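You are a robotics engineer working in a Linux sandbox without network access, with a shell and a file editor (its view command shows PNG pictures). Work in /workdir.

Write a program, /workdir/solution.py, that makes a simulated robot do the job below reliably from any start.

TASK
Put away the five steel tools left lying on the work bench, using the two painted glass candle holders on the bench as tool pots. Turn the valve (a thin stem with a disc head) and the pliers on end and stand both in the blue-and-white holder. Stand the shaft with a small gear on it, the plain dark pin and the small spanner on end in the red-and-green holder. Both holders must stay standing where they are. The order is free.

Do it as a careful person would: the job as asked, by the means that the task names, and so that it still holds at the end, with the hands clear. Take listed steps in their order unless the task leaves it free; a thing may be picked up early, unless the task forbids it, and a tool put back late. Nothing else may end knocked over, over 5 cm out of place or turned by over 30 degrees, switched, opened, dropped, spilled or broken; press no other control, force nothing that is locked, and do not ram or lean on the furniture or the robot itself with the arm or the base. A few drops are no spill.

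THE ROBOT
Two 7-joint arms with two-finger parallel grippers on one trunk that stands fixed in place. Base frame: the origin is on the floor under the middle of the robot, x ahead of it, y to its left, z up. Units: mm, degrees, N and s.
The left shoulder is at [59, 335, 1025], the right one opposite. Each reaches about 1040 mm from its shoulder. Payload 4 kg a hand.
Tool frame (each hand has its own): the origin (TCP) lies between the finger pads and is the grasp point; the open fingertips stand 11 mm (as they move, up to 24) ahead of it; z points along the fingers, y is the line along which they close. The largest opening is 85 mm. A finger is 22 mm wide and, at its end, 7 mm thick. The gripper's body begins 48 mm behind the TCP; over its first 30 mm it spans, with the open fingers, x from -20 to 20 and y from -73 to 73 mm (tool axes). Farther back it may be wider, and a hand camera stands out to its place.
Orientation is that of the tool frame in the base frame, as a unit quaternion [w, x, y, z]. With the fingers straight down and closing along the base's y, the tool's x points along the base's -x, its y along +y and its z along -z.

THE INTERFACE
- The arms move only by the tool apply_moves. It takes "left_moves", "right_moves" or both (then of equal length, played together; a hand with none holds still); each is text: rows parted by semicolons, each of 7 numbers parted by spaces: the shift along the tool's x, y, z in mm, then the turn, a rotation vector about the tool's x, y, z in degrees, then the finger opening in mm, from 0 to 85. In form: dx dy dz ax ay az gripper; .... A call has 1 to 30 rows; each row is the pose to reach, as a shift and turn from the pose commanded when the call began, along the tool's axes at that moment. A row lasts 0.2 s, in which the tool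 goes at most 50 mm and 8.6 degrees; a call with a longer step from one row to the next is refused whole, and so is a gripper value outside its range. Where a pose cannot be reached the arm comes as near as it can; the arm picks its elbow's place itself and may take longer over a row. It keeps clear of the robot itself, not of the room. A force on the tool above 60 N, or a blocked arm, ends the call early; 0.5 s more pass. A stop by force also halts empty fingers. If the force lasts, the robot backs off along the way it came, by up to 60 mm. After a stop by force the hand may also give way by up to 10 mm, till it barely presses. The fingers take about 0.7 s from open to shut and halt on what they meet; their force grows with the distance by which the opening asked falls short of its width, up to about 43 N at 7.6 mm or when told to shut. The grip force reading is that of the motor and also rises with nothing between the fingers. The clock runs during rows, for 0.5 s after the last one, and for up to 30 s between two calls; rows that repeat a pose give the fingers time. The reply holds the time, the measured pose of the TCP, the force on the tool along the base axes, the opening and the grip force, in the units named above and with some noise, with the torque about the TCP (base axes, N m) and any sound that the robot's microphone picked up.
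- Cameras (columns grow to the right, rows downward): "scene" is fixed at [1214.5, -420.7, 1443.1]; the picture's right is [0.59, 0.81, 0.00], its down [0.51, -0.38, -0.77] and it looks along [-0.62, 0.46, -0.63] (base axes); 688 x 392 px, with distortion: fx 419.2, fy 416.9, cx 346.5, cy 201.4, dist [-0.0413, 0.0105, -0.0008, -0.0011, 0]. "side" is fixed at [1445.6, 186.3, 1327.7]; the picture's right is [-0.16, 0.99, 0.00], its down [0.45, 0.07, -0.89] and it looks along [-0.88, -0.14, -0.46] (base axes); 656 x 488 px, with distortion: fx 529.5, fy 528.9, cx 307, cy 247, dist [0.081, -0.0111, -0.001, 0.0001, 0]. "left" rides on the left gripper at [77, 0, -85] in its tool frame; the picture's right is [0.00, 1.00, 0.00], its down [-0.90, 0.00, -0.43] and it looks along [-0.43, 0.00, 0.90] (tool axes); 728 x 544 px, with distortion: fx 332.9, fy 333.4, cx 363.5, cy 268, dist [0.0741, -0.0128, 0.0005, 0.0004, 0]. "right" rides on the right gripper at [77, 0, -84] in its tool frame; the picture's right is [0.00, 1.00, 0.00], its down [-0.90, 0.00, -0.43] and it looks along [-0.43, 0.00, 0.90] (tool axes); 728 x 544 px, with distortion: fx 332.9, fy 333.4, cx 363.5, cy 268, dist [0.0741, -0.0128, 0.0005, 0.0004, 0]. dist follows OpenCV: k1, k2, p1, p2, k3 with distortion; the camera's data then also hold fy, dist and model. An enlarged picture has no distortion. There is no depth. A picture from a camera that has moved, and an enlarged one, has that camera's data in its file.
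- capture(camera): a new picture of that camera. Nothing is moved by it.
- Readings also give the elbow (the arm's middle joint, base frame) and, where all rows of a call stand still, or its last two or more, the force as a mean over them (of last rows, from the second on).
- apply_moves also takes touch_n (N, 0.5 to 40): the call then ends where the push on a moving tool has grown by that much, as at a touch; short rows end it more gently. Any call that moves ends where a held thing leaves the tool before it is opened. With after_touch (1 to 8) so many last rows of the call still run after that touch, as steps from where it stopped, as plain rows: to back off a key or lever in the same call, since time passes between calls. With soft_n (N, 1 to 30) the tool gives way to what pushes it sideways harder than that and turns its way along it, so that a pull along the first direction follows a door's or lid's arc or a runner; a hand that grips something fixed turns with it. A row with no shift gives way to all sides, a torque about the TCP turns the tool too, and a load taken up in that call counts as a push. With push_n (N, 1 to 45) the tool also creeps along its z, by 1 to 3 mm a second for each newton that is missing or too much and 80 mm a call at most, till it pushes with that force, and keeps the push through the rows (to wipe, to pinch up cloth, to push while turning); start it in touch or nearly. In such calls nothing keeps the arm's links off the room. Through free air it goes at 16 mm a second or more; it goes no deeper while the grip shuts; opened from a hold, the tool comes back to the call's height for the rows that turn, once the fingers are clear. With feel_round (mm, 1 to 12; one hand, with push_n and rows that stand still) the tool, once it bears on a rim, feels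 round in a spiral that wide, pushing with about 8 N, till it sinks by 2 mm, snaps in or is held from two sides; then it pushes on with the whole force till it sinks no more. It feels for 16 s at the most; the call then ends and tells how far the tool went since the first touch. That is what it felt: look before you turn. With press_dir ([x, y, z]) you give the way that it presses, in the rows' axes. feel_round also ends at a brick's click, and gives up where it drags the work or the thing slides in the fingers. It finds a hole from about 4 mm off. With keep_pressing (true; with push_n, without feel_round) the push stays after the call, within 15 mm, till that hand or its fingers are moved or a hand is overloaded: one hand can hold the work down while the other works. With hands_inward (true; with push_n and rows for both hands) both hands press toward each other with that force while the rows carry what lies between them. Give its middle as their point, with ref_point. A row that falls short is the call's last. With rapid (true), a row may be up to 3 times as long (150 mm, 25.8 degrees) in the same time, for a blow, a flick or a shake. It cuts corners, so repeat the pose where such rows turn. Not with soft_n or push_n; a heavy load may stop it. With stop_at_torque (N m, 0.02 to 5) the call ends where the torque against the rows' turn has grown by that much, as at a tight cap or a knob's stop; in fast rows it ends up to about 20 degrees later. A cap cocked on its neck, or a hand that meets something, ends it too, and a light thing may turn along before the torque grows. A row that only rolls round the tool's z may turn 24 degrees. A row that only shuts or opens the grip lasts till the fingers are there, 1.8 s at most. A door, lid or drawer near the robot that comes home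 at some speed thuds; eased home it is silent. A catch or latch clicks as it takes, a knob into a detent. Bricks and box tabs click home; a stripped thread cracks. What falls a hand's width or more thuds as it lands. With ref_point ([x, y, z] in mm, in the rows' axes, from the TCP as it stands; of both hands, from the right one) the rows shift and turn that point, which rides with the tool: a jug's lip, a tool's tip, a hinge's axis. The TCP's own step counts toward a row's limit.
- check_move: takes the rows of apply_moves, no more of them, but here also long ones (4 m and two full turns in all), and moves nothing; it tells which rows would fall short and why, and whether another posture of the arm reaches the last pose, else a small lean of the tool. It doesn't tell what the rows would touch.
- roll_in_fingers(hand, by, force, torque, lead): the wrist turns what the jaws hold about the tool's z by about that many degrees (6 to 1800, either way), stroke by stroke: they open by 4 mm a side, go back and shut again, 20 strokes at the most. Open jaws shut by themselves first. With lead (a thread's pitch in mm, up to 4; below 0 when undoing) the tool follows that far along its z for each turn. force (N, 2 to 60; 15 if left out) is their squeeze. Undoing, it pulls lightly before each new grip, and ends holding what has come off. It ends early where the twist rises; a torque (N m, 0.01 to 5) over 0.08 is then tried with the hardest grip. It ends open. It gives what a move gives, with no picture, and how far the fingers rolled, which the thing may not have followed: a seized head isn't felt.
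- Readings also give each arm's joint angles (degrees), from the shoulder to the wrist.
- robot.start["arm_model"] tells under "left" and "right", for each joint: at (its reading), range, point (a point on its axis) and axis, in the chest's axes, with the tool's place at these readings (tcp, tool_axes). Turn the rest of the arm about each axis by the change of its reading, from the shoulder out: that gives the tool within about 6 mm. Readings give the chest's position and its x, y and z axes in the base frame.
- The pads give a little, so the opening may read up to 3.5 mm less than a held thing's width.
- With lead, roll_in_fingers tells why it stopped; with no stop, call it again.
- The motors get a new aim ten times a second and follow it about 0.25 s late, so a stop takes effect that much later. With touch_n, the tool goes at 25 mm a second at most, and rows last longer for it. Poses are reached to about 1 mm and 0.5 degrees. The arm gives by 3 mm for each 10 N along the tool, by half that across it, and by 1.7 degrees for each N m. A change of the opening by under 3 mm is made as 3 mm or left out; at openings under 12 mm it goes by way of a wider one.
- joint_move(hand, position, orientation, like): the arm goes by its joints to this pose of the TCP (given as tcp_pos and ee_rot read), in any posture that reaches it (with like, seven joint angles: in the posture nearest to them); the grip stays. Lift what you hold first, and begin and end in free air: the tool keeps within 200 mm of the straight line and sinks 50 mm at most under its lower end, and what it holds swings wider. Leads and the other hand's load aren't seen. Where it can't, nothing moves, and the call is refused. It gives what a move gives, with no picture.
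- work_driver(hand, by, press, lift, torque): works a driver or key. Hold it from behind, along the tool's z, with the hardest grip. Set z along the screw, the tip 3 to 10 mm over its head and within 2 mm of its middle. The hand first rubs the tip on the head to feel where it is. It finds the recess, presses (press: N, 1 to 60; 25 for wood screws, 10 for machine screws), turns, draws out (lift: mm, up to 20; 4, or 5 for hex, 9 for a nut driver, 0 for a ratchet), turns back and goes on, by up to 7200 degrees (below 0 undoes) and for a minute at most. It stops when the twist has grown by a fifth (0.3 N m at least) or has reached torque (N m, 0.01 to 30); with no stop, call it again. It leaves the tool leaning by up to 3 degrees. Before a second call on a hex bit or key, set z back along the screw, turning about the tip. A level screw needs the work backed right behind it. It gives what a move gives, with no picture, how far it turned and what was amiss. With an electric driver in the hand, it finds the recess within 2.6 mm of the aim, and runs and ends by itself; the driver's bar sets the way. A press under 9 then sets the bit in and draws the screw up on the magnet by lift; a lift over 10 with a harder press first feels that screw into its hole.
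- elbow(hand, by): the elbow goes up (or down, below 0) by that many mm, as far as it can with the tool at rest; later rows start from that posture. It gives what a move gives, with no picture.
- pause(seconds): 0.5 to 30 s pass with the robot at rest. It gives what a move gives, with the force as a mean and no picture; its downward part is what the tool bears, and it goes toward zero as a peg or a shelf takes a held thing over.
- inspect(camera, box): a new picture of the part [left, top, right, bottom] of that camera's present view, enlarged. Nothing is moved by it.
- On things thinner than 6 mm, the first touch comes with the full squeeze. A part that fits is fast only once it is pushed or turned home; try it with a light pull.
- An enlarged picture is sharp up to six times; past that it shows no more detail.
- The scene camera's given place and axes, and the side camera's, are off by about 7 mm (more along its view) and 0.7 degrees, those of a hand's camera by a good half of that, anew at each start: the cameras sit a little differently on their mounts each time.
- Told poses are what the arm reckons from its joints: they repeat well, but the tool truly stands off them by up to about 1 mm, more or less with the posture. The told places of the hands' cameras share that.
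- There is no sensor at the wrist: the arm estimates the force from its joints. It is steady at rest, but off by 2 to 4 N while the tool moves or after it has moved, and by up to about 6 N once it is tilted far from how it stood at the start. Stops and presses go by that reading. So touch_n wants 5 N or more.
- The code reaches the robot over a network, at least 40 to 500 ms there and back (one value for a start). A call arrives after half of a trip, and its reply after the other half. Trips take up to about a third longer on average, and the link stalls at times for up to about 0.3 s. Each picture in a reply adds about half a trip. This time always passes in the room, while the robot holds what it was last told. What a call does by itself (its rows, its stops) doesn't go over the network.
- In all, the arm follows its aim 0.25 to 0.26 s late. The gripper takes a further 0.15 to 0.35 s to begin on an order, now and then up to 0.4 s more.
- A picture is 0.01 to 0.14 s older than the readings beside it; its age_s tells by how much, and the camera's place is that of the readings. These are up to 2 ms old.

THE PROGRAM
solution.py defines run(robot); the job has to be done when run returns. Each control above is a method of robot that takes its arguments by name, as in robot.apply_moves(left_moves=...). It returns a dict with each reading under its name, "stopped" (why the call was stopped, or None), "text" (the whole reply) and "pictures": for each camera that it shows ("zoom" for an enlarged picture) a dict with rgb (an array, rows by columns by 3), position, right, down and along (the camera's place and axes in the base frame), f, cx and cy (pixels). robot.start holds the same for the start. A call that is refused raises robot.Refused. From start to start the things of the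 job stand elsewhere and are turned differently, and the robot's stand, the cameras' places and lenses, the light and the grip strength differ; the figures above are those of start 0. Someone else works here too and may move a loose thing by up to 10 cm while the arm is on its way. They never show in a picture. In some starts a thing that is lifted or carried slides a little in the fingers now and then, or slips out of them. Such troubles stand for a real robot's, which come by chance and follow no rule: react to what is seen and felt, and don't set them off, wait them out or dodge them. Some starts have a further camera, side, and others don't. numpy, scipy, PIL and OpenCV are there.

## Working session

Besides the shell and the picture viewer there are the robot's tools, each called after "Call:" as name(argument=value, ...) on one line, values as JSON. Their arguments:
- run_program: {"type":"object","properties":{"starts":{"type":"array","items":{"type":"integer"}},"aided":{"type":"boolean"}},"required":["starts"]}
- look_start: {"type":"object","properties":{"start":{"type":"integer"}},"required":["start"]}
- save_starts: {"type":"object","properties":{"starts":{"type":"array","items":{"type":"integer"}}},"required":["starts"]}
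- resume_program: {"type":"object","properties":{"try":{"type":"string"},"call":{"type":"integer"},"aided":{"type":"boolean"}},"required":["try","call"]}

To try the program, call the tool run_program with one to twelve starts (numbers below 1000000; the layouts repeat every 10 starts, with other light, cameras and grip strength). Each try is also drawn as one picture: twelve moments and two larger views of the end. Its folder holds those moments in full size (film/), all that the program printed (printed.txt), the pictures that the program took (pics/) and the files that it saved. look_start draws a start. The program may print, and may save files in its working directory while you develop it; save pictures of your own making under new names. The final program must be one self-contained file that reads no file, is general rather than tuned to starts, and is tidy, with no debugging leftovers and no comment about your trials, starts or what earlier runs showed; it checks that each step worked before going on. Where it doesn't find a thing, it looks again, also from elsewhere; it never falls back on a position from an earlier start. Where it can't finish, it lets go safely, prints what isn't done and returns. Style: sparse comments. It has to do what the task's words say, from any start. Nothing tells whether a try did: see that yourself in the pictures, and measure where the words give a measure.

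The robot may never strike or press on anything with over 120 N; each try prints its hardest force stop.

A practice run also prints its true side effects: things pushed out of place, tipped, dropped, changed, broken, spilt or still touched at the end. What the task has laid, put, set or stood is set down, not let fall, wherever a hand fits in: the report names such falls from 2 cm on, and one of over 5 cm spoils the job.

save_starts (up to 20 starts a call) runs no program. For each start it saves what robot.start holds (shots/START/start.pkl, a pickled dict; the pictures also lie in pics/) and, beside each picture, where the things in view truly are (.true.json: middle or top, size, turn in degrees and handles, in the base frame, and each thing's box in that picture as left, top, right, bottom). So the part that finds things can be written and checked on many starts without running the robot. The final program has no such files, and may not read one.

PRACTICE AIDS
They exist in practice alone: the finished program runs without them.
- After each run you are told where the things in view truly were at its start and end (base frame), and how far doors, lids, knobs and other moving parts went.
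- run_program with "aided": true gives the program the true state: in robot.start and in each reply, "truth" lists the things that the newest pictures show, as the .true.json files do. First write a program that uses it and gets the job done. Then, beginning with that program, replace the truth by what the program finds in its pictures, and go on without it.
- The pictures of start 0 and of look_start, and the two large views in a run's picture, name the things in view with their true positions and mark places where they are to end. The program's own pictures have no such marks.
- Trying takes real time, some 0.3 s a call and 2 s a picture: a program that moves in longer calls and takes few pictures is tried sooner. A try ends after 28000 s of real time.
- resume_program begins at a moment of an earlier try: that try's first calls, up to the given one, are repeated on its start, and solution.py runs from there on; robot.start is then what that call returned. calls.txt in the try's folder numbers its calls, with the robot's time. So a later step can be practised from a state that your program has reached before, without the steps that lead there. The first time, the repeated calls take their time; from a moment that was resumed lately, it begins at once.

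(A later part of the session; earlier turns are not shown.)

```bash
cd /workdir && cat src/5*.py
```

```text
import itertools
from types import SimpleNamespace

import numpy as np
from scipy.spatial import cKDTree


def bearing(v):
    return np.degrees(np.arctan2(v[1], v[0]))


def apart(a, b):
    return np.abs((np.subtract(a, b) + 180) % 360 - 180)


def tight(room, wanted):
    return max(0, wanted - room) ** 2 / wanted


class Scene:
    """What stands in the way, as it is known now."""

    def __init__(self, bench, bench_map, holders, tools):
        self.bench, self.map = bench, bench_map
        self.holders = [h for h in holders if h.centre is not None]
        self.tools = [t for t in tools if t.pose is not None]
        self.tree = cKDTree(np.vstack([carry(t.pose, t.points) for t in self.tools] + [np.zeros((1, 3))]))

    def to_holders(self, points):
        return np.min([h.distance(points) for h in self.holders] + [np.full(points.shape[:-1], 999.)], 0)

    def to_tools(self, points, within=120):
        return np.minimum(self.tree.query(points, distance_upper_bound=within)[0], within)

    def room(self, centres, radii, within=120):
        return np.minimum(self.to_holders(centres), self.to_tools(centres, within)) - radii

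    def hand_room(self, poses, opening):
        """Least clearance of the hand; its fingers may come down to the bench."""
        balls = hand_balls(opening)
        centres, radii = carry(poses, balls[:, :3]), balls[:, 3]
        body = radii > 10
        return min(self.room(centres[..., ~body, :], radii[~body], 18).min(), self.room(centres[..., body, :], radii[body], 64).min(),
                   (centres[..., body, 2] - radii[body]).min() - self.bench - 3)


def pinch_point(lean, side, width, height):
    """Middle of the pad's level section at a height over its lowest corner, in the tool frame."""
    s, c = np.sin(np.radians(abs(lean))), np.cos(np.radians(lean))
    run = min(22, height / max(s, 1e-6))
    return np.array([side * (1 if lean >= 0 else -1) * (run / 2 - 11), 0, tip_ahead(width) - (height - run * s / 2) / c])


def grasp_of(tool, choice, bench):
    """Hand pose for the grasp, and the tool's pose in the hand once the pads have squared it.

    The fingers lean toward the tool's foot; with side 1 the camera is on the foot's side too."""
    end, x, width, lean, side, yaw, roll = choice
    toward_foot = unit(end * tool.pose[:3, 0] * [1, 1, 0])
    s, c = np.sin(np.radians(lean)), np.cos(np.radians(lean))
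    z, across = s * toward_foot - c * UP, side * (c * toward_foot + s * UP)
    square = np.column_stack([across, np.cross(z, across), z])
    point = tool.pose[:3, 3] + x * tool.pose[:3, 0]
    opening = width + 16 + abs(yaw) / 3
    depth = point[2] - bench - 0.5 - (opening / 2 + 7) * abs(np.sin(np.radians(roll)))
    pinch = pinch_point(lean, side, width, max(1, depth))
    R = turn(UP, yaw) @ turn(toward_foot, roll) @ square
    return SimpleNamespace(choice=choice, end=end, width=width, opening=opening, pose=pose(R, point - R @ pinch), pinch=pinch,
                           held=np.linalg.inv(pose(square, point - square @ pinch)) @ tool.pose)


def grasps(arms, tool, scene, grips, leans):
    """Grasps within reach, cheapest first."""
    out = []
    skews = [(yaw, 0) for yaw in (0, 7, -7, 14, -14)]
    if not tool.flat:
        skews += [(yaw, roll) for yaw in (14, -14, 22, -22) for roll in (6, -6)]
    for (end, x, width), lean, side, (yaw, roll), arm in itertools.product(grips, leans, (1, -1), skews, arms):
        g = grasp_of(tool, (end, x, width, lean, side, yaw, roll), scene.bench)
        stretch = arm.chain.stretch(g.pose)
        if stretch < REACH + 8:
            g.arm = arm
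            g.cost = 0.7 * leans.index(lean) + (side < 0) + abs(yaw) / 4 + abs(roll) / 2 + max(0, stretch - 690) / 30
            out.append(g)
    return sorted(out, key=lambda g: g.cost)


def approach(g, scene):
    """Adds the way to a grasp and its cost; false if there is none."""
    chain = g.arm.chain
    g.look = chain.drawn_in(shifted(g.pose, 50 * UP - 45 * g.pose[:3, 2]))
    way = [g.look, shifted(g.pose, 8 * UP), g.pose, chain.drawn_in(shifted(g.pose, 50 * UP))]
    room = min(scene.hand_room(between(way, 10), g.opening), scene.hand_room(g.look, 85) - 3)
    g.postures = chain.postures(way, g.arm.joints) if room > 1.5 else []
    g.cost += tight(room, 7) + tight(scene.map.at(scene.map.bare, carry(g.pose, fingertips(g.opening))).min(), 4)
    return bool(g.postures)


def stances(tool, holder, g):
    """Poses of the tool in a holder at the origin, leaning on the rim toward +x, the hand's heading twisted from that.

    The foot stands near the wall, since a tool that leans far slides on the glass."""
    held_z = unit(g.held[2, :3] * [0, 1, 1])
    own = np.column_stack([[-g.end, 0, 0], held_z, np.cross([-g.end, 0, 0], held_z)])
    twists = (0,) if tool.stands else [way + by for way in (0, 180) for by in (0, 15, -15, 30, -30, 50, -50)]
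    for more, twist in itertools.product((0,) if tool.stands else (0, 3, 6), twists):
        up = turn([0, 1, 0], tool.rest_lean + more) @ UP
        out = unit(heading(twist) - up * (heading(twist) @ up))
        T = pose(np.column_stack([up, out, np.cross(up, out)]) @ own.T, up * tool.half)
        T[2, 3] += holder.FLOOR - carry(T, tool.points)[:, 2].min()
        shifts = np.arange(0, 32, 0.25)[:, None] * heading(0)
        gaps = holder.distance(carry(T, tool.points) + holder.centre + shifts[:, None]).min(1)
        askew = min(apart(twist, 0), apart(twist, 180))
        yield shifted(T, -7 * heading(0) if tool.stands else shifts[np.argmax(gaps < tool.gap) - 1]), askew / (20 if tool.flat else 35) + more / 1.5


def placement(tool, holder, g, scene, near, shunned=(), limit=np.inf, like=None):
    """The best way to stand the held tool in the holder, or None."""
    chain, from_tool = g.arm.chain, np.linalg.inv(g.held)
    inside = [t for t in scene.tools if t.stored and t.holder == holder.name]
    taken = [bearing(rise_of(t.pose)) for t in inside if not t.stands]
    slots = [s for s in tool.slots if all(apart(s, a) > 40 for a in taken)] or tool.slots
    options = []
    for local, cost in stances(tool, holder, g):
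        for direction in range(-175, 180, 10):
            T = pose(turn(UP, direction), holder.centre) @ local
            P = T @ from_tool
            stretch = chain.stretch(shifted(P, (holder.HEIGHT + 8) * UP))
            if stretch < REACH and P[2, 2] < 0.05:
                foot = T[:3, 3] - rise_of(T) * tool.half
                extra = sum(4 * max(0, 1 - np.linalg.norm(foot - f) / 12) for f in shunned)
                extra += 0 if like is None else np.abs(P[:3, :3] - like[:3, :3]).max() * 4
                options.append((cost + extra + min(apart(slots, direction).min() / 20, 3) + max(0, stretch - 690) / 30, direction, T, P, foot))
    release, rated = g.width + 9, []
    for cost, direction, T, P, foot in sorted(options, key=lambda o: o[0])[:400]:
        if cost > min([limit] + [r[0] + 0.7 for r in rated]):
            break
        away = shifted(P, 55 * unit(0.5 * UP - P[:3, 2]))
        room = scene.hand_room(between([P, away], 10), release)
        if room < 1:
            continue
        ways = []
        for inward in (0, -5) if tool.stands else (2, 6, 11):
            aside = -inward * heading(direction)
            way = [shifted(P, aside + (holder.HEIGHT + 8) * UP), shifted(P, aside + 16 * UP), shifted(P, 5 * rise_of(T))]
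            poses = between(way + [P], 8)
            points = carry(poses @ g.held, tool.points)
            walls = scene.to_holders(points).min(1)
            ways.append((tight(min(room, scene.hand_room(poses, g.width)), 6) + 0.6 * tight(scene.to_tools(points, 9).min() - 1, 7)
                         + tight(walls[:-4].min(), 6) + 3 * tight(walls.min(), 1) + abs(inward) / 100, way))
        squeeze, way = min(ways, key=lambda w: w[0])
        rated.append((cost + squeeze, SimpleNamespace(tool_pose=T, pose=P, way=way, away=away, release=release, foot=foot)))
    top = max([holder.centre[2] + holder.HEIGHT + 15] + [carry(t.pose, t.points)[:, 2].max() for t in inside])
    outward, best = unit((holder.centre - chain.shoulder) * [1, 1, 0]), None
    for cost, p in sorted(rated, key=lambda r: r[0])[:6]:
        if best and cost > best.cost:
            break
        p.stage = chain.drawn_in(shifted(p.pose, (top + 15 - p.foot[2]) * UP - 25 * outward))
        p.postures = chain.postures([p.stage] + p.way + [p.pose, p.away], near)
        if p.postures:
            p.cost = cost + 0.3 * p.postures[0][0]
            best = p if best is None or p.cost < best.cost else best
    return best


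def plan_transfer(arms, tool, holder, scene, others, limit=14):
    """The cheapest grasp from which the tool can be stood in its holder, or None."""
    best, places = None, {}
    for g in grasps(arms, tool, scene, tool.grips, tool.leans):
        if g.cost + 1.2 > limit:
            break
        if not approach(g, scene):
            continue
        hold = g.arm, g.choice[:5]
        if hold not in places:
            places[hold] = placement(tool, holder, g, others, g.postures[0][2], limit=limit - g.cost)
        g.place = places[hold]
        if g.place:
            total = g.cost + 0.3 * g.postures[0][0] + g.place.cost + 2 * tool.tried.count((g.arm, g.choice[:4]))
            if total < limit:
                best, limit = g, total
    return best


def resting_places(arm, tool, held, holder, scene, near):
    """Bare places to lay a held tool, handiest for its next grasp first: (tool pose, way down, postures)."""
    axis = np.linspace(-tool.half, tool.half, 7)[:, None] * [1, 0, 0]
    from_tool, options = np.linalg.inv(held), []
    for x, y, yaw in itertools.product(range(600, 800, 25), range(-520, 521, 40), range(0, 360, 30)):
        T = tool.lying(x, y, yaw, scene.bench)
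        if (T @ from_tool)[2, 2] > 0:
            T = T @ np.diag([1., -1, -1, 1])
        if arm.chain.stretch(T @ from_tool) < REACH - 10:
            awkward = min(apart(yaw + 90 - 90 * end, 0) / 40 for end, _, _ in tool.grips)
            options.append((awkward + np.hypot(x - 720, (y - holder.centre[1]) / 3) / 60, T))
    if not options:
        return
    poses = np.array([T for _, T in sorted(options, key=lambda o: o[0])])
    points = carry(poses, axis)
    clear = (scene.map.at(scene.map.bare, points) > 26) & (scene.map.at(scene.map.top, points) > 45) & (scene.room(points, 0) > 50)
    for T in poses[clear.all(1)][:40]:
        P = T @ from_tool
        way = [arm.chain.drawn_in(shifted(P, 50 * UP)), P]
        if scene.hand_room(between(way, 10), 60) > 5:
            postures = arm.chain.postures(way, near)
            if postures:
                yield T, way, postures


def arm_gap(centres, radii, other, postures):
    theirs, sizes = other.chain.balls(postures, 85)
    big, mine = sizes > 5.5, radii > 5.5
    theirs, sizes = theirs[:, big].reshape(-1, 3), np.tile(sizes[big], len(postures))
    return (np.linalg.norm(centres[:, mine, None] - theirs, axis=-1) - sizes - radii[mine, None]).min((1, 2)) - 12


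DETOURS = sorted(itertools.product((0, 70, -70, -150), (0, 90, -90), (0, 35, 70, 110, 160)),
                 key=lambda d: d[2] + 0.5 * abs(d[1]) + (0.5 * d[0] if d[0] > 0 else -0.9 * d[0]))


def route(arm, other, goal, scene, extra=0):
    """Postures that lead to the goal with the hand near a straight line, as low as is clear; or None."""
    chain, start = arm.chain, arm.joints
    held = None if arm.tool is None else carry(arm.held, arm.tool.points[::6])
    wrong = [h for h in scene.holders if arm.tool is not None and h.name != arm.tool.holder]

    def room(q):
        centres, radii = chain.balls(q, arm.width, held)
        things = np.minimum(scene.room(centres, radii, 85), centres[..., 2] - radii - scene.bench).min(1)
        return np.minimum(things, arm_gap(centres, radii, other, other.joints[None]))

    def prudent(T):
        """The held tool stays over the bench and passes over no holder but its own."""
        points = carry(T, held)
        inland = scene.map.at(scene.map.top, points.mean(1))
        return (inland.min() > min(inland[0], inland[-1], 90) - 25
                and all(np.linalg.norm(points[..., :2] - h.centre[:2], axis=-1).min() > 45 for h in wrong))

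    ends = chain.forward(np.array([start, goal]))[0][:, :3, 3]
    at_ends, fallback = room(np.array([start, goal])), None
    for detour in DETOURS:
        n = max(int(np.abs(goal - start).max() / 0.8) + 1, int(np.linalg.norm(ends[1] - ends[0]) / 260) + 1, 3 if any(detour) else 1) + extra
        t = np.arange(n + 1)[:, None] / n
        way = start + t * (goal - start)
        if n > 1:
            T = chain.forward(way)[0]
            T[:, :3, 3] = ends[0] + t * (ends[1] - ends[0]) + detour * np.minimum(1, 3.5 * np.minimum(t, 1 - t))
            q, ok = chain.solve(np.array([chain.drawn_in(x) for x in T]), way)
            ok[[0, -1]] = False
            ok &= np.abs(q - way).max(1) < 0.9
            way[ok] = q[ok]
        dense = np.vstack([np.linspace(a, b, 12) for a, b in zip(way, way[1:])])
        T = chain.forward(dense)[0]
        tcp = T[:, :3, 3]
        wanted = np.min([np.full(len(dense), 24.)] + [r - 3 + 0.15 * np.linalg.norm(tcp - e, axis=1) for r, e in zip(at_ends, ends)], 0)
        if tcp[:, 0].max() < max(ends[:, 0].max(), 780) + 50 and (room(dense) > wanted).all():
            if held is not None: log('route', detour, prudent(T), scene.map.at(scene.map.top, carry(T, held).mean(1))[::6].round())  #D
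            if held is None or prudent(T):
                return way[1:]
            fallback = way[1:] if fallback is None else fallback
    return fallback


def lookouts(arm, target, across):
    """Hand poses from which the camera sees the target against the bench, looking along +-across; cheapest first."""
    out = []
    for azimuth, distance, pitch, roll in itertools.product(range(-180, 180, 15), (300, 380, 460), (30, 42), (0, 180)):
        place = target - distance * (np.cos(np.radians(pitch)) * heading(azimuth) - np.sin(np.radians(pitch)) * UP)
        T = camera_at(place, azimuth, 90 - pitch + (17 if roll else -17), roll)
        if 380 < arm.chain.stretch(T) < 705 and place[0] < 860:
            out.append((8 * (1 - abs(unit(target - place) @ across)) + distance / 200, T))
    return sorted(out, key=lambda o: o[0])
```

```bash
cd /workdir && cat src/6*.py
```

```text
import itertools

import numpy as np

# Camera place, azimuth, tilt and roll for the left hand; mirrored for the right.
OWN_SIDE = [((440, 340, 1150), -5, 18, 0), ((690, 270, 1160), -20, 14, -90), ((560, 300, 1200), 0, 26, 180)]
MIDDLE = ((660, 70, 1160), -25, 22, 180)
PARKED = ((500, 400, 1200), 0, 25, 180)


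def station(arm, place, azimuth, tilt, roll):
    return camera_at(np.multiply(place, [1, arm.side, 1]), azimuth * arm.side, tilt, roll * arm.side)


def shift_between(tool, a, b):
    return np.linalg.norm(carry(a, tool.points) - carry(b, tool.points), axis=1).max()


class Job:
    def __init__(self, robot):
        readings = dict(robot.start)
        self.arms = [Arm(robot, name, readings) for name in ('left', 'right')]
        self.holders = {'red': Holder('red', 1.05), 'blue': Holder('blue', 1)}
        self.tools = make_tools()
        self.calibration, self.bench_map, self.felt, self.wood = None, None, False, {}

    @property
    def bench(self):
        return self.calibration.x[12]

    def other(self, arm):
        return self.arms[arm is self.arms[0]]

    def scene(self, without=None):
        return Scene(self.bench, self.bench_map, self.holders.values(), [t for t in self.tools if t is not without])

    def contents(self, holder):
        return [t for t in self.tools if t.stored and t.holder == holder.name]

    def look(self, arm, box=None):
        view = View(arm.picture(box), arm.name, arm.mount)
        view.box = box
        fingers = hand_balls(arm.width)
        fingers = fingers[(fingers[:, 2] > -95) & (fingers[:, 0] < 30)]
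        view.hide(carry(arm.pose, fingers[:, :3]), fingers[:, 3] + 3)
        other = self.other(arm)
        centres, radii = other.chain.balls(other.joints[None], other.width)
        centres = carry(other.pose @ np.linalg.inv(other.chain.forward(other.joints[None])[0][0]), centres[0])
        ahead = (centres - view.pos) @ view.rot[:, 2] > 60
        view.hide(centres[ahead], radii[ahead] + 3)
        if self.bench_map:
            view.set_wood(self.wood[arm.name])
            self.bench_map.discount_clutter(view, self.bench)
        keep(view)  #D
        return view

    def travel(self, arm, goal, postures=None):
        postures = postures or arm.chain.postures([goal], arm.joints)
        for (_, q, _), extra in itertools.product(postures[:4], (0, 2)):
            way = route(arm, self.other(arm), q, self.scene(), extra) if self.calibration else [q]
            if way is None:
                continue
            log('travel', arm.name, len(way), np.degrees(q).round(), goal[:3, 3].round())  #D
            try:
                for step in way[:-1]:
                    arm.swing(step)
                return arm.swing(q, goal)
            except Refusal:
                continue
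        raise Refusal(f'no clear way for the {arm.name} arm')

    def park(self, arm):
        goal = station(arm, *PARKED)
        if np.abs(arm.pose - goal).max() > 3:
            self.travel(arm, goal)

    def views_from(self, arm, spots):
        for spot in spots:
            try:
                self.travel(arm, station(arm, *spot))
            except Refusal:
                continue
            yield self.look(arm)

    def survey(self):
        views = [view for arm in self.arms for view in self.views_from(arm, OWN_SIDE)]
        for arm in self.arms:
            views += self.views_from(arm, [MIDDLE])
            self.park(arm)
        self.calibration = Calibration(views)
        for arm in self.arms:
            arm.mount = self.calibration.mount(arm.name)
            self.wood[arm.name] = np.median(np.vstack([v.bench_colours(self.bench) for v in views if v.hand == arm.name]), 0)
        for view in views:
            view.set_wood(self.wood[view.hand])
        log('bench', self.bench, self.calibration.x)  #D
        self.bench_map = BenchMap(views, self.bench)
        for holder in self.holders.values():
            self.spot_holder(views, holder)
        self.spot(views, self.tools)
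        self.bench_map.discount_tools(self.scene())
        for tool in self.scene().tools:
            tool.last_seen = tool.pose[:3, 3]

    def spot_holder(self, views, holder):
        """Finds a holder, where it was or else anywhere; what stands in it goes along."""
        quality, centre = (0, None) if holder.centre is None else fit_holder(views, holder, self.bench, holder.centre, 12)
        holder.seen = quality > 0.22
        if not holder.seen:
            log('holder lost', quality)  #D
            quality, centre = standing_holder(views, holder, self.bench)
            holder.seen = quality > 0.3
        log('holder', holder.name, quality, centre, off(holder, centre))  #D
        if holder.seen:
            for tool in self.contents(holder):
                tool.pose = shifted(tool.pose, centre - holder.centre)
            holder.centre = centre
        return holder.seen

    def spot(self, views, tools, expected=None, margin=0):
        """Finds lying tools; no two things share a place, and the expected pose wins a near tie."""
        found = []
        for tool in tools:
            tool.pose = None
            for quality, T in lying_tools(views, tool, self.bench, self.bench_map, expected):
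                quality -= tool.doubt(T[:3, 3])
                if quality > tool.least + margin:
                    found.append((quality + 0.12 * (expected is not None and shift_between(tool, T, expected) < 9), tool, T))
        for quality, tool, T in sorted(found, key=lambda f: -f[0]):
            if tool.pose is None and np.mean(self.scene().room(carry(T, tool.points), 0) < 4) < 0.2:
                tool.pose = T
                log('spot', tool.name, quality, T[:3, 3], round(bearing(T[:, 0]), 1), off(tool, T))  #D
        return all(tool.pose is not None for tool in tools)

    def viewpoints(self, near):
        """Ever more views: from where the hands are, from over the place, from all round."""
        views = [self.look(arm) for arm in self.arms]
        yield views
        near = (720, 0) if near is None else near
        first, second = sorted(self.arms, key=lambda arm: -arm.side * near[1])
        place = (np.clip(near[0] - 40, 520, 720), np.clip(first.side * near[1], 60, 520), self.bench + 350)
        for arm, spots in ((first, [(place, -20 * (place[1] < 200), 22, 180), *OWN_SIDE, MIDDLE]), (second, [MIDDLE, *OWN_SIDE])):
            self.park(self.other(arm))
            for view in self.views_from(arm, spots):
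                views.append(view)
                yield views

    def search(self, tool):
        for views in self.viewpoints(tool.last_seen):
            if self.spot(views, [tool], margin=0.1 if len(views) < 5 else 0):
                return
        centre = self.holders[tool.holder].centre
        if tool.last_seen is not None and np.linalg.norm((tool.last_seen - centre)[:2]) < 60:
            raise Missing('it was last seen over that holder and may be hidden in it')
        raise Missing('it was not found')

    def feel_bench(self, arm, g):
        """Lowers the fingertips onto the bench and off it again; gives the height at which they touched."""
        touched = arm.line(shifted(g.pose, -10 * UP), step=1, touch_n=7)
        height = carry(arm.pose, fingertips(arm.width))[:, 2].min()
        log('touch', round(height, 2), touched, arm.read('contact_force'))  #D
        arm.nudge(3 * UP)
        if not touched or height > self.bench + (2.5 if self.felt else 8):
            raise Trouble('the fingers did not come down on the bench')
        if not self.felt:
            before, self.felt = self.bench, True
            self.calibration.fit(felt_height=height - 0.3)
            for a in self.arms:
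                a.mount = self.calibration.mount(a.name)
            for holder in self.scene().holders:
                holder.centre[2] += self.bench - before
            for tool in self.scene().tools:
                tool.pose[2, 3] += self.bench - before
        return height

    def aim(self, tool, g):
        """Looks at the tool from where the hand is, and moves the grasp to the place seen."""
        before = tool.pose
        if not self.spot([self.look(g.arm)], [tool], before):
            tool.not_at.append(before[:3, 3])
            raise Trouble(f'the {tool.name} is gone from its place')
        tool.last_seen = tool.pose[:3, 3]
        if shift_between(tool, tool.pose, before) > 9:
            tool.tried.pop()
            raise Trouble(f'the {tool.name} is not where it was')
        fresh = grasp_of(tool, g.choice, self.bench)
        g.pose, g.held = fresh.pose, fresh.held

    def hover(self, g):
        arm, other = g.arm, self.other(g.arm)
        if arm_gap(*arm.chain.balls(np.array(g.postures[0][1:]), 85), other, other.joints[None]).min() < 45:
            self.park(other)
        try:
            self.travel(arm, g.look, g.postures)
        except Refusal:
            self.park(other)
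            self.travel(arm, g.look, g.postures)

    def pick(self, tool, g):
        arm = g.arm
        self.aim(tool, g)
        arm.fingers(g.opening)
        arm.go(shifted(g.pose, 12 * UP), touch_n=12)
        height = self.feel_bench(arm, g)
        self.aim(tool, g)
        arm.go(shifted(g.pose, (height - self.bench) * UP))
        arm.fingers(0)
        log('grip', arm.width, g.width, arm.read('finger_force'), arm.read('contact_force'), arm.pose[:3, 3] - g.pose[:3, 3])  #D
        tool.pose = None
        if abs(arm.width - g.width) > 4:
            raise Trouble(f'the fingers missed the {tool.name}')
        arm.tool, arm.held, tool.not_at = tool, g.held, []
        arm.go(arm.chain.drawn_in(shifted(g.pose, 45 * UP)), step=10)

    def post(self, g, holder, start):
        """Brings the free hand to where it sees the holder, and across the other's pads above it; false if it cannot."""
        observer, p, target = self.other(g.arm), g.place, holder.centre + 110 * UP
        busy = np.vstack([g.arm.joints, np.linspace(start, p.postures[0][1], 6), p.postures[0][2]])
        options, scene = [], self.scene()
        for cost, T in lookouts(observer, target, unit(p.pose[:3, 1] * [1, 1, 0]))[:80]:
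            for strain, q, _ in observer.chain.postures([T], observer.joints)[:1]:
                centres, radii = observer.chain.balls(q[None], 85)
                if arm_gap(centres, radii, g.arm, busy)[0] > 45 and scene.room(centres, radii).min() > 50:
                    options.append((cost + 0.25 * strain, T, q))
            if len(options) > 7:
                break
        for cost, T, q in sorted(options, key=lambda o: o[0]):
            log('post', round(cost, 1), (target - carry(T, CAMERA[None])[0]).round(), p.pose[:3, 1])  #D
            try:
                self.travel(observer, T, [(0, q, q)])
                return True
            except Refusal:
                continue
        log('NO POST')  #D
        self.park(observer)
        return False

    def watch(self, arm, holder, backdrop):
        """Looks with both cameras and updates the holder's place; gives the free hand's view."""
        own, view = self.look(arm), self.look(self.other(arm), backdrop.box)
        if not (self.spot_holder([own, view], holder) or self.spot_holder([own, self.look(self.other(arm))], holder)):
            raise Trouble(f'the {holder.name} holder is not where it was')
        view.compare(backdrop)
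        return view

    def measure(self, g, view):
        """Updates the way the tool sits in the fingers."""
        arm, tool = g.arm, g.arm.tool
        quality, held = fit_held(view, tool, arm.pose, g.held, g.pinch)
        log('in hand', quality, off(tool, arm.pose @ g.held), off(tool, arm.pose @ held))  #D
        draw([view], [(tool.pieces, arm.pose @ held)])  #D
        stash('held', views=[view], tool=tool.name, hand=arm.pose, held=g.held, pinch=g.pinch)  #D
        if quality > 0.35:
            arm.held = g.held = held

    def lower(self, tool, g, holder, backdrop):
        """Lowers the held tool onto the holder's floor; gives the placement reached."""
        arm, p, shunned = g.arm, g.place, []
        self.travel(arm, p.stage, p.postures)
        for _ in range(9):
            self.measure(g, self.watch(arm, holder, backdrop))
            p = placement(tool, holder, g, self.scene(), arm.joints, shunned, like=p.pose)
            if p is None:
                break
            up, centre = rise_of(p.tool_pose), holder.centre
            off_line = shift_between(tool, arm.pose @ g.held, p.way[0] @ g.held)
            log('place', round(p.cost, 1), 'lean', np.degrees(np.arccos(min(1, up[2]))).round(1), 'dir', bearing(up).round(), p.foot - holder.centre, off_line)  #D
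            if np.abs(p.postures[0][1] - arm.joints).max() > 0.5 or np.linalg.norm(arm.pose[:2, 3] - p.stage[:2, 3]) > 50:
                self.travel(arm, p.stage, p.postures)
            arm.go(p.way[0], touch_n=12)
            if off_line > 8:
                continue
            (arm.line(p.way[1], step=5, touch_n=8) or arm.line(p.way[2], step=2, touch_n=8)
             or arm.line(shifted(p.pose, -8 * up), step=1, touch_n=5))
            height = arm.pose[2, 3] - p.pose[2, 3]
            log('floor', round(height, 1), arm.read('contact_force'), arm.width)  #D
            self.watch(arm, holder, backdrop)
            if height < 12 and np.linalg.norm(holder.centre - centre) < 6:
                log('down', off(tool, p.tool_pose))  #D
                return p
            shunned.append(p.foot)
            arm.go(p.way[0], step=8)
            arm.go(p.stage)
        raise Trouble(f'the {tool.name} did not go into its holder')

    def stand(self, tool, g, holder):
        arm, observer, top = g.arm, self.other(g.arm), g.place.stage[2, 3] - self.bench
        backdrop = self.look(observer, observer.box(holder.centre + (top / 2 + 10) * UP, top / 2 + 55))
        backdrop.hide(carry(arm.pose @ arm.held, tool.points), 5)
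        p = self.lower(tool, g, holder, backdrop)
        arm.tool, tool.pose, tool.last_seen, tool.stored = None, p.tool_pose, holder.centre, True
        arm.fingers(p.release)
        arm.go(p.away, step=8)
        arm.go(arm.chain.drawn_in(shifted(p.away, 50 * UP)))
        arm.fingers(85)
        view = self.watch(arm, holder, backdrop)
        stash('stood', views=[view], holder=holder, tools=[tool], bench=self.bench)  #D
        quality, T = fit_standing(view, tool, holder)
        draw([view], [(tool.pieces, T)])  #D
        log('stood', quality, off(tool, T), [(t.name, off(t, t.pose)) for t in self.contents(holder)])  #D
        if quality < 0.35:
            tool.pose, tool.stored = None, False
            raise Trouble(f'the {tool.name} is not seen in its holder')
        if shift_between(tool, T, tool.pose) > 15:
            tool.pose = T

    def resting_places(self, arm, tool, held, near):
        return resting_places(arm, tool, held, self.holders[tool.holder], self.scene(tool), near)

    def lay_down(self, arm):
        self.park(self.other(arm))
        for T, (above, down), postures in self.resting_places(arm, arm.tool, arm.held, arm.joints):
            try:
                self.travel(arm, above, postures)
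            except Refusal:
                continue
            arm.line(shifted(down, 8 * UP), step=5, touch_n=8) or arm.line(shifted(down, -8 * UP), step=1, touch_n=6)
            log('laid', T[:3, 3], round(bearing(T[:, 0])), arm.pose[2, 3] - down[2, 3])  #D
            arm.tool.last_seen, arm.tool = T[:3, 3], None
            return self.clear(arm)
        raise Trouble(f'no place to lay down the {arm.tool.name}')

    def move_handier(self, tool):
        """Takes the tool by its middle and lays it where it can be taken by its end."""
        grips = [(end, x, width) for end in (1, -1) for x, width in tool.middle_grips]
        scene = self.scene()
        for g in grasps(self.arms, tool, scene, grips, (15, 0, 30, 45, 56)):
            if tool.tried.count((g.arm, g.choice[:4])) < 2 and approach(g, scene):
                if next(self.resting_places(g.arm, tool, g.held, g.postures[0][2]), None):
                    log('RELAY', tool.name, g.arm.name, g.choice)  #D
                    tool.tried.append((g.arm, g.choice[:4]))
                    self.hover(g)
                    self.pick(tool, g)
                    return self.lay_down(g.arm)
        tool.pose = None
        raise Trouble(f'no way to take the {tool.name}')

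    def clear(self, arm):
        """Lifts the hand, and what it holds, over the holders; an empty hand opens."""
        if arm.tool is None and arm.opening == 0:
            arm.fingers(arm.width + 16)
        rise = self.bench + 130 - arm.pose[2, 3]
        if arm.tool is not None:
            rise = max(rise, self.bench + 100 - carry(arm.pose @ arm.held, arm.tool.points)[:, 2].min())
        if rise > 0:
            arm.line(arm.chain.drawn_in(shifted(arm.pose, rise * UP)), step=12)
        if arm.tool is None and arm.opening < 85:
            arm.fingers(85)

    def free_hands(self):
        for arm in self.arms:
            self.clear(arm)
        for arm in self.arms:
            if arm.tool is not None:
                self.lay_down(arm)

    def put_away(self, tool):
        holder = self.holders[tool.holder]
        self.free_hands()
        if not holder.seen and not any(self.spot_holder(views, holder) for views in self.viewpoints(holder.centre)):
            raise Missing(f'the {holder.name} holder was not found')
        if tool.pose is None:
            self.search(tool)
        g = plan_transfer(self.arms, tool, holder, self.scene(), self.scene(tool))
        if g is None:
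            return self.move_handier(tool)
        log('PLAN', tool.name, g.arm.name, g.choice, round(g.cost, 1), round(g.place.cost, 1))  #D
        tool.tried.append((g.arm, g.choice[:4]))
        self.hover(g)
        posted = self.post(g, holder, g.postures[0][2])
        self.pick(tool, g)
        if not posted:
            stage = g.place.stage
            self.travel(g.arm, shifted(stage, -45 * unit(stage[:3, 2] * [1, 1, 0])), g.place.postures)
            self.post(g, holder, g.arm.joints)
        self.stand(tool, g, holder)


def attempt(step, *arguments):
    """Gives what went wrong, or None."""
    try:
        step(*arguments)
    except Trouble as why:
        log('TROUBLE', why)  #D
        return why


def run(robot):
    job = Job(robot)
    if attempt(job.survey) and attempt(job.survey):
        print('Nothing is put away: the bench was not found.')
        return
    troubles = {}
    for tool in job.tools * 2:
        for _ in range(7):
            if tool.stored:
                break
            troubles[tool] = attempt(job.put_away, tool)
            if isinstance(troubles[tool], Missing):
                break
    attempt(job.free_hands)
    for arm in job.arms:
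        attempt(job.park, arm)
    for tool in job.tools:
        if not tool.stored:
            print(f'The {tool.name} is not known to be in its holder: {troubles[tool]}.')
```

```bash
cd /workdir && cat dev/dn.py dev/build.py dev/sm.py; python3 dev/dn.py 015 pin; python3 dev/sm.py 015 127 128 129
```

```text
"""dn.py 011: for each release: truth of tool relative to the holder just before release and after"""
import sys,glob,pickle,re,numpy as np
np.set_printoptions(suppress=True,precision=1,linewidth=200)
N={'spanner':'old spanner','pin':'steel drift pin','shaft':'pinion shaft','valve':'engine valve','pliers':'pair of pliers'}
for d in sorted(glob.glob('/workdir/runs/%s_start*'%sys.argv[1])):
    L=open(d+'/log.txt').read().split('\n'); start,calls=pickle.load(open(d+'/calls.pkl','rb'))
    for i,l in enumerate(L):
        if '| PLAN' in l: name=l.split('PLAN ')[1].split(' (')[0].split()[-2]; ch=l.split(' (')[1].split(')')[0]
        if '| place' in l: pl=l
        if '| floor' in l: fl=l
        if '| holder' in l and 'err' in l: herr=re.search(r'err\[[^\]]*\]',l).group(0)
        if '| down' in l and name in sys.argv[2:]:
            c=int(l.split()[0]); tr=calls[c-1][2].get('truth',[])+calls[c-2][2].get('truth',[])
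            t=[x for x in tr if x['name']==N[name]]; h=[x for x in tr if x['name']=='candle holder' and (x['size'][0]==48)==(name in('valve','pliers'))]
            st=next((x for x in L[i:i+12] if '| stood' in x),'')
            rel=np.array(t[0]['centre'])-h[0]['top'] if t and h else None
            print(d[-3:],name,ch[:13],'lean',re.search(r'lean (\S+) dir (\S+)',pl).groups(),'f',fl.split('floor ')[1].split(']')[0]+']','h',herr,'| r %.1f z %.0f tilt %s'%(np.hypot(*rel[:2]),rel[2],t[0].get('tilt')) if rel is not None else '', '->',re.findall(r'tilt (\S+)/',st)[:1])
import glob,re,sys
dev='final' not in sys.argv
imports,body=set(),[]
for f in sorted(glob.glob('/workdir/src/[0-8]*.py')):
    lines=[]
    for l in open(f).read().split('\n'):
        if re.match(r'(import|from) \S+',l): imports.add(l)
        elif dev or not l.endswith('#D'): lines.append(l)
    body.append('\n'.join(lines).strip('\n'))
std=[l for l in imports if l.split()[1] in('itertools','types','copy','dataclasses')]
key=lambda l:(l.startswith('from'),l.split()[1])
head='"""Stands five steel tools on end in two candle holders."""\n'+'\n'.join(sorted(std,key=key))+'\n\n'+'\n'.join(sorted(imports-set(std),key=key))+'\n\n'
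text=head+'\n\n\n'.join(body)+'\n'
if dev: text+='\n\n'+open('/workdir/dev/rec.py').read()
for a in sys.argv[1:]:
    if a.endswith('.py'): text+='\n\n'+open(a).read()
open('/workdir/solution.py','w').write(text); compile(text,'solution.py','exec'); print(len(text.split('\n')),'lines')
"""compact summary of runs: sm.py 010 [starts]"""
import sys,glob,re
for d in sorted(glob.glob('/workdir/runs/%s_start*'%sys.argv[1]),key=lambda d:int(d.split('start')[1])):
    if len(sys.argv)>2 and d.split('start')[1] not in sys.argv[2:]: continue
    L=open(d+'/log.txt').read().split('\n'); out=[]; tilts={}
    for l in L:
        c=l.split(' ')[0]
        if '| PLAN' in l: out.append('\n  %s %s'%(c,' '.join(l.split('PLAN ')[1].split(' (')[0].split()[-2:])[:9]))
        elif '| RELAY' in l: out.append('\n  %s RELAY'%c)
        elif '| in hand' in l:
            m=re.findall(r'err\[([^\]]*)\]',l); e=[max(abs(float(x)) for x in v.split()) for v in m]
            out.append('q%s(%s)'%(l.split('in hand ')[1].split()[0][1:],'>'.join('%.0f'%x for x in e)))
        elif '| floor' in l: out.append('f'+l.split('floor ')[1].split()[0])
        elif '| stood' in l:
            out.append('S%s %s'%(l.split('stood ')[1].split()[0][1:],'/'.join(re.findall(r"tilt (\d+)/\d+'",l))))
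        elif 'TROUBLE' in l: out.append('[%s %s]'%(c,l.split('TROUBLE ')[1][:46]))
        elif 'SLIP' in l: out.append('SLIP'+re.search(r'\[[^\]]*\]',l).group(0).replace('. ',' '))
        elif 'NO POST' in l: out.append('NP')
        elif ('holder lost' in l and not l.endswith('lost 0')) or 'laid' in l or 'Traceback' in l or 'Error' in l: out.append('{%s}'%l[:60])
        elif 'STOP' in l and 'left the tool' not in l: out.append('{%s}'%l[:90])
        elif 'END' in l: out.append('| '+l)
    print(d.split('/')[-1],' '.join(out))
120 pin 1, -37, 9, 35 lean ('4.5', '45.0') f 0.6 [-1.7 -1.1  2.2] h err[-1.3 -0.9] | r 26.9 z 47 tilt 5 -> ['5']
121 pin 1, -37, 9, 35 lean ('4.5', '-25.0') f -0.5 [-0.1 -3.1  2.1] h err[-1.2  1.2] | r 26.0 z 47 tilt 3 -> ['0']
122 pin 1, -37, 9, 35 lean ('4.5', '-25.0') f -0.5 [-2.9 -2.   2.2] h err[0.4 0.9] | r 24.7 z 47 tilt 4 -> ['6']
123 pin -1, 37, 9, 45 lean ('4.5', '-35.0') f -2.0 [-0.2 -1.1  1.1] h err[-1.2  1.5] | r 26.1 z 47 tilt 4 -> ['0']
124 pin 1, -37, 9, 35 lean ('4.5', '-25.0') f 0.1 [ 0.4 -2.7  0.6] h err[-0.8  1.8] | r 26.0 z 47 tilt 4 -> ['0']
125 pin 1, -37, 9, 45 lean ('4.5', '-25.0') f 2.5 [-1.7  0.6  0. ] h err[-1.8  0.2] | r 26.4 z 47 tilt 6 -> ['7']
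126 pin 1, -37, 9, 45 lean ('4.5', '-25.0') f 2.5 [-0.4 -0.1  1.1] h err[-1.   1.4] | r 26.9 z 47 tilt 4 -> ['0']
127 pin -1, 37, 9, 35 lean ('4.5', '35.0') f 2.4 [-0.1 -2.2  1.6] h err[-0.4  0.3] | r 26.6 z 47 tilt 5 -> ['41']
128 pin 1, -37, 9, 35 lean ('4.5', '-25.0') f -0.9 [-0.1  1.1  1.6] h err[-0.4  1. ] | r 26.4 z 47 tilt 4 -> ['41']
129 pin 1, -37, 9, 35 lean ('4.5', '-25.0') f 0.6 [ 1.1 -0.6  3.3] h err[1.7 0.4] | r 25.3 z 47 tilt 6 -> ['42']
132 pin 1, -37, 9, 35 lean ('4.5', '-25.0') f 0.2 [ 0.9 -1.5  1.4] h err[-0.5  0.3] | r 26.4 z 47 tilt 5 -> ['6']
137 pin 1, -37, 9, 35 lean ('4.5', '35.0') f -0.7 [-1.6  0.1 -0.4] h err[-1.1  0.8] | r 25.0 z 47 tilt 5 -> ['7']
015_start127 
  18 spanner r q.98(1>2) q.94(2>2) f2.0 S.92 5 
  55 pin right [68 the pin is not where it was] 
  70 pin right q.97(1>2) q.0(2>3) f2.4 S.92 41/41 
  103 shaft rig NP q.99(1>2) q.96(3>3) f2.6 S.9 41/41/4 
  144 valve lef q.97(1>2) q.97(2>1) f0.3 S.0 180 
  178 pliers le q.96(3>3) q.89(3>3) f-2.1 S.87 180/4 | 218 465| END real 651 cpu 52
015_start128 
  18 spanner r q.94(1>1) q.93(2>2) f0.2 S.97 6 
  54 pin right q.97(1>2) q.96(1>1) f-0.9 S.85 43/41 
  91 shaft rig NP q.99(2>1) q.94(2>2) f0.3 S.96 42/37/7 
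  132 valve lef q.95(1>1) q.97(1>1) f-0.8 S.93 180 
  167 pliers le q.96(5>5) q.89(5>5) f-0.9 S.85 180/2 | 206 385| END real 555 cpu 37
015_start129 
  18 spanner r q.84(2>2) q.91(1>2) f0.8 S.97 4 
  54 pin right q.98(1>1) q.0(1>1) f0.6 S.82 10/42 
  92 shaft lef q.97(1>1) q.96(1>2) f-7.2 S.94 10/36/29 
  133 valve lef q.95(2>1) q.95(2>2) f1.1 S.99 180 
  167 pliers le q.97(3>3) q.92(4>4) f1.0 S.87 180/3 | 206 410| END real 589 cpu 38
```

```bash
cd /workdir && cat dev/tr.py dev/rec.py dev/e5.py; for s in 127 128 129; do grep -n -A14 "PLAN pin" runs/015_start$s/log.txt | tail -3; grep -E "place|floor|down|stood|standing" runs/015_start$s/log.txt | sed -n 1,22p | cut -c1-260; done
```

```text
import pickle,sys
d,lo,hi,h=sys.argv[1],int(sys.argv[2]),int(sys.argv[3]),sys.argv[4]
start,calls=pickle.load(open(d+'/calls.pkl','rb'))
last=None
for i in range(lo,hi+1):
    n,k,r=calls[i-1]
    if isinstance(r,str): print(i,n,r); continue
    if n in('capture','inspect'):
        t=[(t['name'][:9],[int(v) for v in t.get('centre',t.get('top'))],t.get('tilt')) for t in r.get('truth',[]) if t['name'] in('old spanner','steel drift pin','pinion shaft','candle holder','engine valve','pair of pliers')]
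        print(i,k['camera'],t)
    else: print(i,n,'%.1f'%r['time_s'],(r.get('stopped') or '')[:20],r.get(h+'_tcp_pos'),r.get(h+'_contact_force'),r.get(h+'_width'),[int(a) for a in r[h+'_joint angles']])
# dev only: logging and recording
import pickle as _pk, time as _tm, traceback as _tb, os as _os
np.set_printoptions(suppress=True, precision=1, linewidth=220)
_NAMES={'gear shaft':'pinion shaft','pin':'steel drift pin','spanner':'old spanner','valve':'engine valve','pliers':'pair of pliers'}
class _S: calls=[]; truth=None; t=0; f=None; n=0; out='.'; t0=_tm.time()
def log(*a):
    if _S.f is None: _S.f=open(_S.out+'/log.txt','w')
    a=[round(float(x),2) if isinstance(x,(float,np.floating)) else x for x in a]
    print('%d %.0f|'%(len(_S.calls),_S.t),*a,file=_S.f,flush=True)
def keep(view): view.call=len(_S.calls)
def off(thing,T):
    if not _S.truth or T is None: return ''
    if isinstance(thing,Holder):
        c=[t for t in _S.truth if t['name']=='candle holder' and (t['size'][0]==48)==(thing.name=='blue')]
        return 'err%s'%(T[:2]-c[0]['top'][:2]) if c else 'unseen'
    c=[t for t in _S.truth if t['name']==_NAMES[thing.name]]
    if not c: return 'unseen'
    return 'err%s tilt %s/%.0f'%(T[:3,3]-c[0]['centre'],c[0].get('tilt'),np.degrees(np.arcsin(min(1,abs(T[2,0])))))
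def draw(views,things):
    ims=[]
    for v in views:
        im=np.where(v.free[...,None]>0,v.rgb[...,::-1],v.rgb[...,::-1]//4*3+np.uint8([0,0,50])).astype(np.uint8).copy()
        for pieces,T in things:
            o=Outline(v,pieces,T)
            for p in v.project(carry(T,o.points)): cv2.circle(im,(int(round(p[0])),int(round(p[1]))),1,(0,255,0),-1)
        ims.append(cv2.resize(im,(728,544)))
        if 'change' in v.maps: ims.append(cv2.resize(np.clip(128+v.maps['change'][...,::-1]*200,0,255).astype(np.uint8),(728,544)))
    cv2.imwrite(_S.out+'/d%03d.jpg'%len(_S.calls),np.hstack(ims))
class _Rec:
    def __init__(s,r): s._r=r; s.start=r.start; s.Refused=r.Refused; _S.truth=r.start.get('truth')
    def __getattr__(s,name):
        f=getattr(s._r,name)
        def call(**k):
            try: r=f(**k)
            except s.Refused as e:
                _S.calls.append((name,k,str(e))); log('REFUSED',name,str(e)[:200]); raise
            _S.calls.append((name,k,dict(r)))
            _S.t=r.get('time_s',_S.t)
            if r.get('pictures') and 'truth' in r: _S.truth=r['truth']
            if r.get('stopped') and not k.get('touch_n'): log('STOP',name,r['stopped'])
            for l in r.get('text','').split('\n'):
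                if 'sound' in l.lower() or 'heard' in l.lower(): log('SOUND',l)
            return r
        return call
_run=run
def run(robot):
    try: _run(_Rec(robot))
    except Exception:
        log(_tb.format_exc()); print(_tb.format_exc()[-400:])
    finally:
        log('END real %.0f cpu %.0f'%(_tm.time()-_S.t0,_tm.process_time()))
        if _S.out=='.': _pk.dump((dict(robot.start),_S.calls),open('calls.pkl','wb'))
def stash(tag,**k):
    if _S.out!='.': return
    d={}
    for n,v in k.items():
        if n=='views': v=[{a:b for a,b in x.__dict__.items() if a!='maps'}|{'change':x.maps['change'].astype(np.float16)} for x in v]
        elif n=='holder': v=(v.name,v.centre.copy())
        elif n=='tools': v=[(t.name,t.pose.copy()) for t in v]
        d[n]=v
    d['truth']=_S.truth
    _pk.dump(d,open('%s%03d.pkl'%(tag,len(_S.calls)),'wb'))
def run(robot):
    rd=dict(robot.start)
    robot.start['pictures']=robot.capture(camera='left')['pictures']; a=Arm(robot,'left',rd)
    def show(tag):
        r=robot.inspect(camera='side' if 0 else 'right',box=[250,150,480,322])
        print(tag,a.pose[:3,3].round(1),a.width,[(t['name'][:7],t['centre'],t.get('tilt')) for t in r['truth'] if t['name'] in('old spanner','steel drift pin','pinion shaft')])
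    show('before')
    a.fingers(18); show('open'); a.wait(1); show('wait')
    d=unit(0.5*UP-a.pose[:3,2])
    for i in range(4):
        a.nudge(8*d); show('back')
67-88 208| in hand 0.97 err[-0.1  0.3  0.7] tilt 4/86 err[-1.3 -0.5  1.7] tilt 4/85
68-88 208| place 1.0 lean 4.5 dir 35.0 [18.8 13.2  6.4] 37.11
69-91 212| holder red 0.71 [ 748.5 -298.3  800. ] err[-1.5 -0.3]
40 112| place 2.8 lean 4.5 dir -35.0 [ 19.  -13.3   6.2] 32.18
43 115| place 3.1 lean 4.5 dir -35.0 [ 19.  -13.3   6.2] 1.53
47 126| floor 2.0 [-2.  -1.   0.6] 24.1
49 126| down err[-1.5  0.3  0. ] tilt 5/86
55 133| standing [-5.3  1.7  4.6] 0.92 0.73
55 133| standing [-6.7  3.1  5.2] 0.92 0.73
55 133| standing [ 5.5 24.4  5.6] 0.63 0.65
55 133| stood 0.92 err[-1.1 -3.7 -0.3] tilt 5/82 [('spanner', 'err[-2.4  1.4  0. ] tilt 5/86')]
88 208| place 1.0 lean 4.5 dir 35.0 [18.8 13.2  6.4] 37.11
91 212| place 1.5 lean 4.5 dir 35.0 [18.8 13.2  6.4] 1.55
95 222| floor 2.4 [-0.1 -2.2  1.6] 8.7
97 222| down err[-1.7 -0.  -0.3] tilt 5/86
103 231| standing [-35.6   1.7  -2.8] 0.69 0.62
103 231| standing [-30.4  21.9  -6.2] 0.75 0.55
103 231| standing [-37.9  29.1  -2.5] 0.8 0.51
103 231| standing [79.9 44.6 -2.5] 0.88 1.0
103 231| standing [96.8 44.1 -5.3] 0.9 1.0
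103 231| standing [174.2  34.    2.4] 0.92 0.46
103 231| standing [239.2  34.    2.3] 0.84 0.5
103 231| standing [294.5  23.8   6.4] 0.85 0.62
103 231| stood 0.92 err[-10.6  -2.8  -1.2] tilt 41/52 [('spanner', 'err[22.1 -8.6 10. ] tilt 41/86'), ('pin', 'err[13.3 13.7  8.7] tilt 41/86')]
129 300| place 3.7 lean 4.5 dir 135.0 [-11.5  11.5   6.3] 42.49
59-76 162| in hand 0.97 err[-0.2  0.6 -0.2] tilt 4/86 err[ 1.   0.1 -1.6] tilt 4/85
60-76 162| place 0.7 lean 4.5 dir -25.0 [20.8 -9.7  6.4] 33.96
61-79 164| holder red 0.64 [ 793.7 -246.2  800.2] err[0.7 0.8]
39 96| place 0.5 lean 4.5 dir 45.0 [16.4 16.4  6.2] 27.44
42 98| place 0.3 lean 4.5 dir 45.0 [16.4 16.4  6.2] 1.72
46 108| floor 0.2 [1.9 0.5 3.2] 23.9
48 108| down err[-0.7  2.6  0.2] tilt 5/86
54 114| standing [-0.2  1.3  1.4] 0.97 0.59
54 114| standing [12.   5.6  1.1] 0.95 0.66
54 114| standing [-10.1  29.3  -3.4] 0.63 0.63
54 114| stood 0.97 err[-1.4  3.4  0.1] tilt 6/84 [('spanner', 'err[-2.2  2.7  0.2] tilt 6/86')]
76 162| place 0.7 lean 4.5 dir -25.0 [20.8 -9.7  6.4] 33.96
79 164| place 0.7 lean 4.5 dir -25.0 [20.8 -9.7  6.4] 1.46
83 174| floor -0.9 [-0.1  1.1  1.6] 8.8
85 174| down err[ 0.9  0.5 -0.1] tilt 4/86
91 180| standing [11.3 -0.3  3. ] 0.67 0.62
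91 180| standing [38.  16.7 -0.7] 0.85 0.53
91 180| standing [14.5 30.5  6.7] 0.81 0.53
91 180| stood 0.85 err[21.2 13.1  5.9] tilt 41/69 [('spanner', 'err[21.6 17.2 11.2] tilt 43/86'), ('pin', 'err[28.1 -2.7  8.9] tilt 41/86')]
117 238| place 0.3 lean 4.5 dir -175.0 [-16.2  -1.4   6.3] 41.43
120 240| place 0.3 lean 4.5 dir -175.0 [-16.2  -1.4   6.3] 1.99
124 250| floor 0.3 [0.8 1.6 2.3] 9.2
126 250| down err[-0.5  0.9  0.8] tilt 5/86
132 257| standing [-12.1   4.1  -0.5] 0.96 0.61
132 257| standing [-28.2   8.7  -0.6] 0.94 0.57
59-69 164| travel right 6 [ 18.  49. -35.  66.  81.  68.  84.] [ 764. -103. 1011.]
60-70 164| REFUSED joint_move it found no way there; nothing moved
61-70 164| route (0, 0, 35) True [180. 189. 191. 195. 195. 198. 199. 205. 209. 219.]
39 116| place 0.2 lean 4.5 dir 45.0 [16.4 16.4  6.2] 27.97
42 118| place 0.2 lean 4.5 dir 45.0 [16.4 16.4  6.2] 1.07
46 128| floor 0.8 [1.1 0.7 2.5] 24.1
48 128| down err[-1.7  0.5  0.6] tilt 6/86
54 136| standing [ 0.1  0.4 -0.7] 0.95 0.63
54 136| standing [ 9.   2.9 -1.2] 0.97 0.68
54 136| standing [ 4.5 34.  -3.8] 0.57 0.57
54 136| stood 0.97 err[-7.2  2.7  0.4] tilt 4/83 [('spanner', 'err[-2.7  1.7  0.6] tilt 4/86')]
77 180| place 0.7 lean 4.5 dir -25.0 [20.8 -9.7  6.4] 37.81
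80 183| place 0.7 lean 4.5 dir -25.0 [20.8 -9.7  6.4] 1.03
84 193| floor 0.6 [ 1.1 -0.6  3.3] 8.8
86 193| down err[-1.   0.5  0.3] tilt 6/86
92 201| standing [35.7  6.8  2.4] 0.82 0.49
92 201| standing [20.1 18.3  2.4] 0.76 0.54
92 201| standing [15.5 30.3  7.8] 0.76 0.5
92 201| stood 0.82 err[20.8  6.8  9.6] tilt 42/79 [('spanner', 'err[ 1.8 -0.4  0.6] tilt 10/86'), ('pin', 'err[20.5 -7.  10.3] tilt 42/86')]
118 256| place 0.3 lean 4.5 dir -175.0 [-16.2  -1.4   6.3] 44.23
121 259| place 0.3 lean 4.5 dir -175.0 [-16.2  -1.4   6.3] 1.04
125 271| floor -7.2 [ 2.6 -2.9 -0.4] 8.8
127 271| down err[-22.1  -2.9   1.3] tilt 32/86
133 279| standing [31.6  4.   3.3] 0.73 0.51
133 279| standing [38.3 20.8  1.7] 0.75 0.55
```

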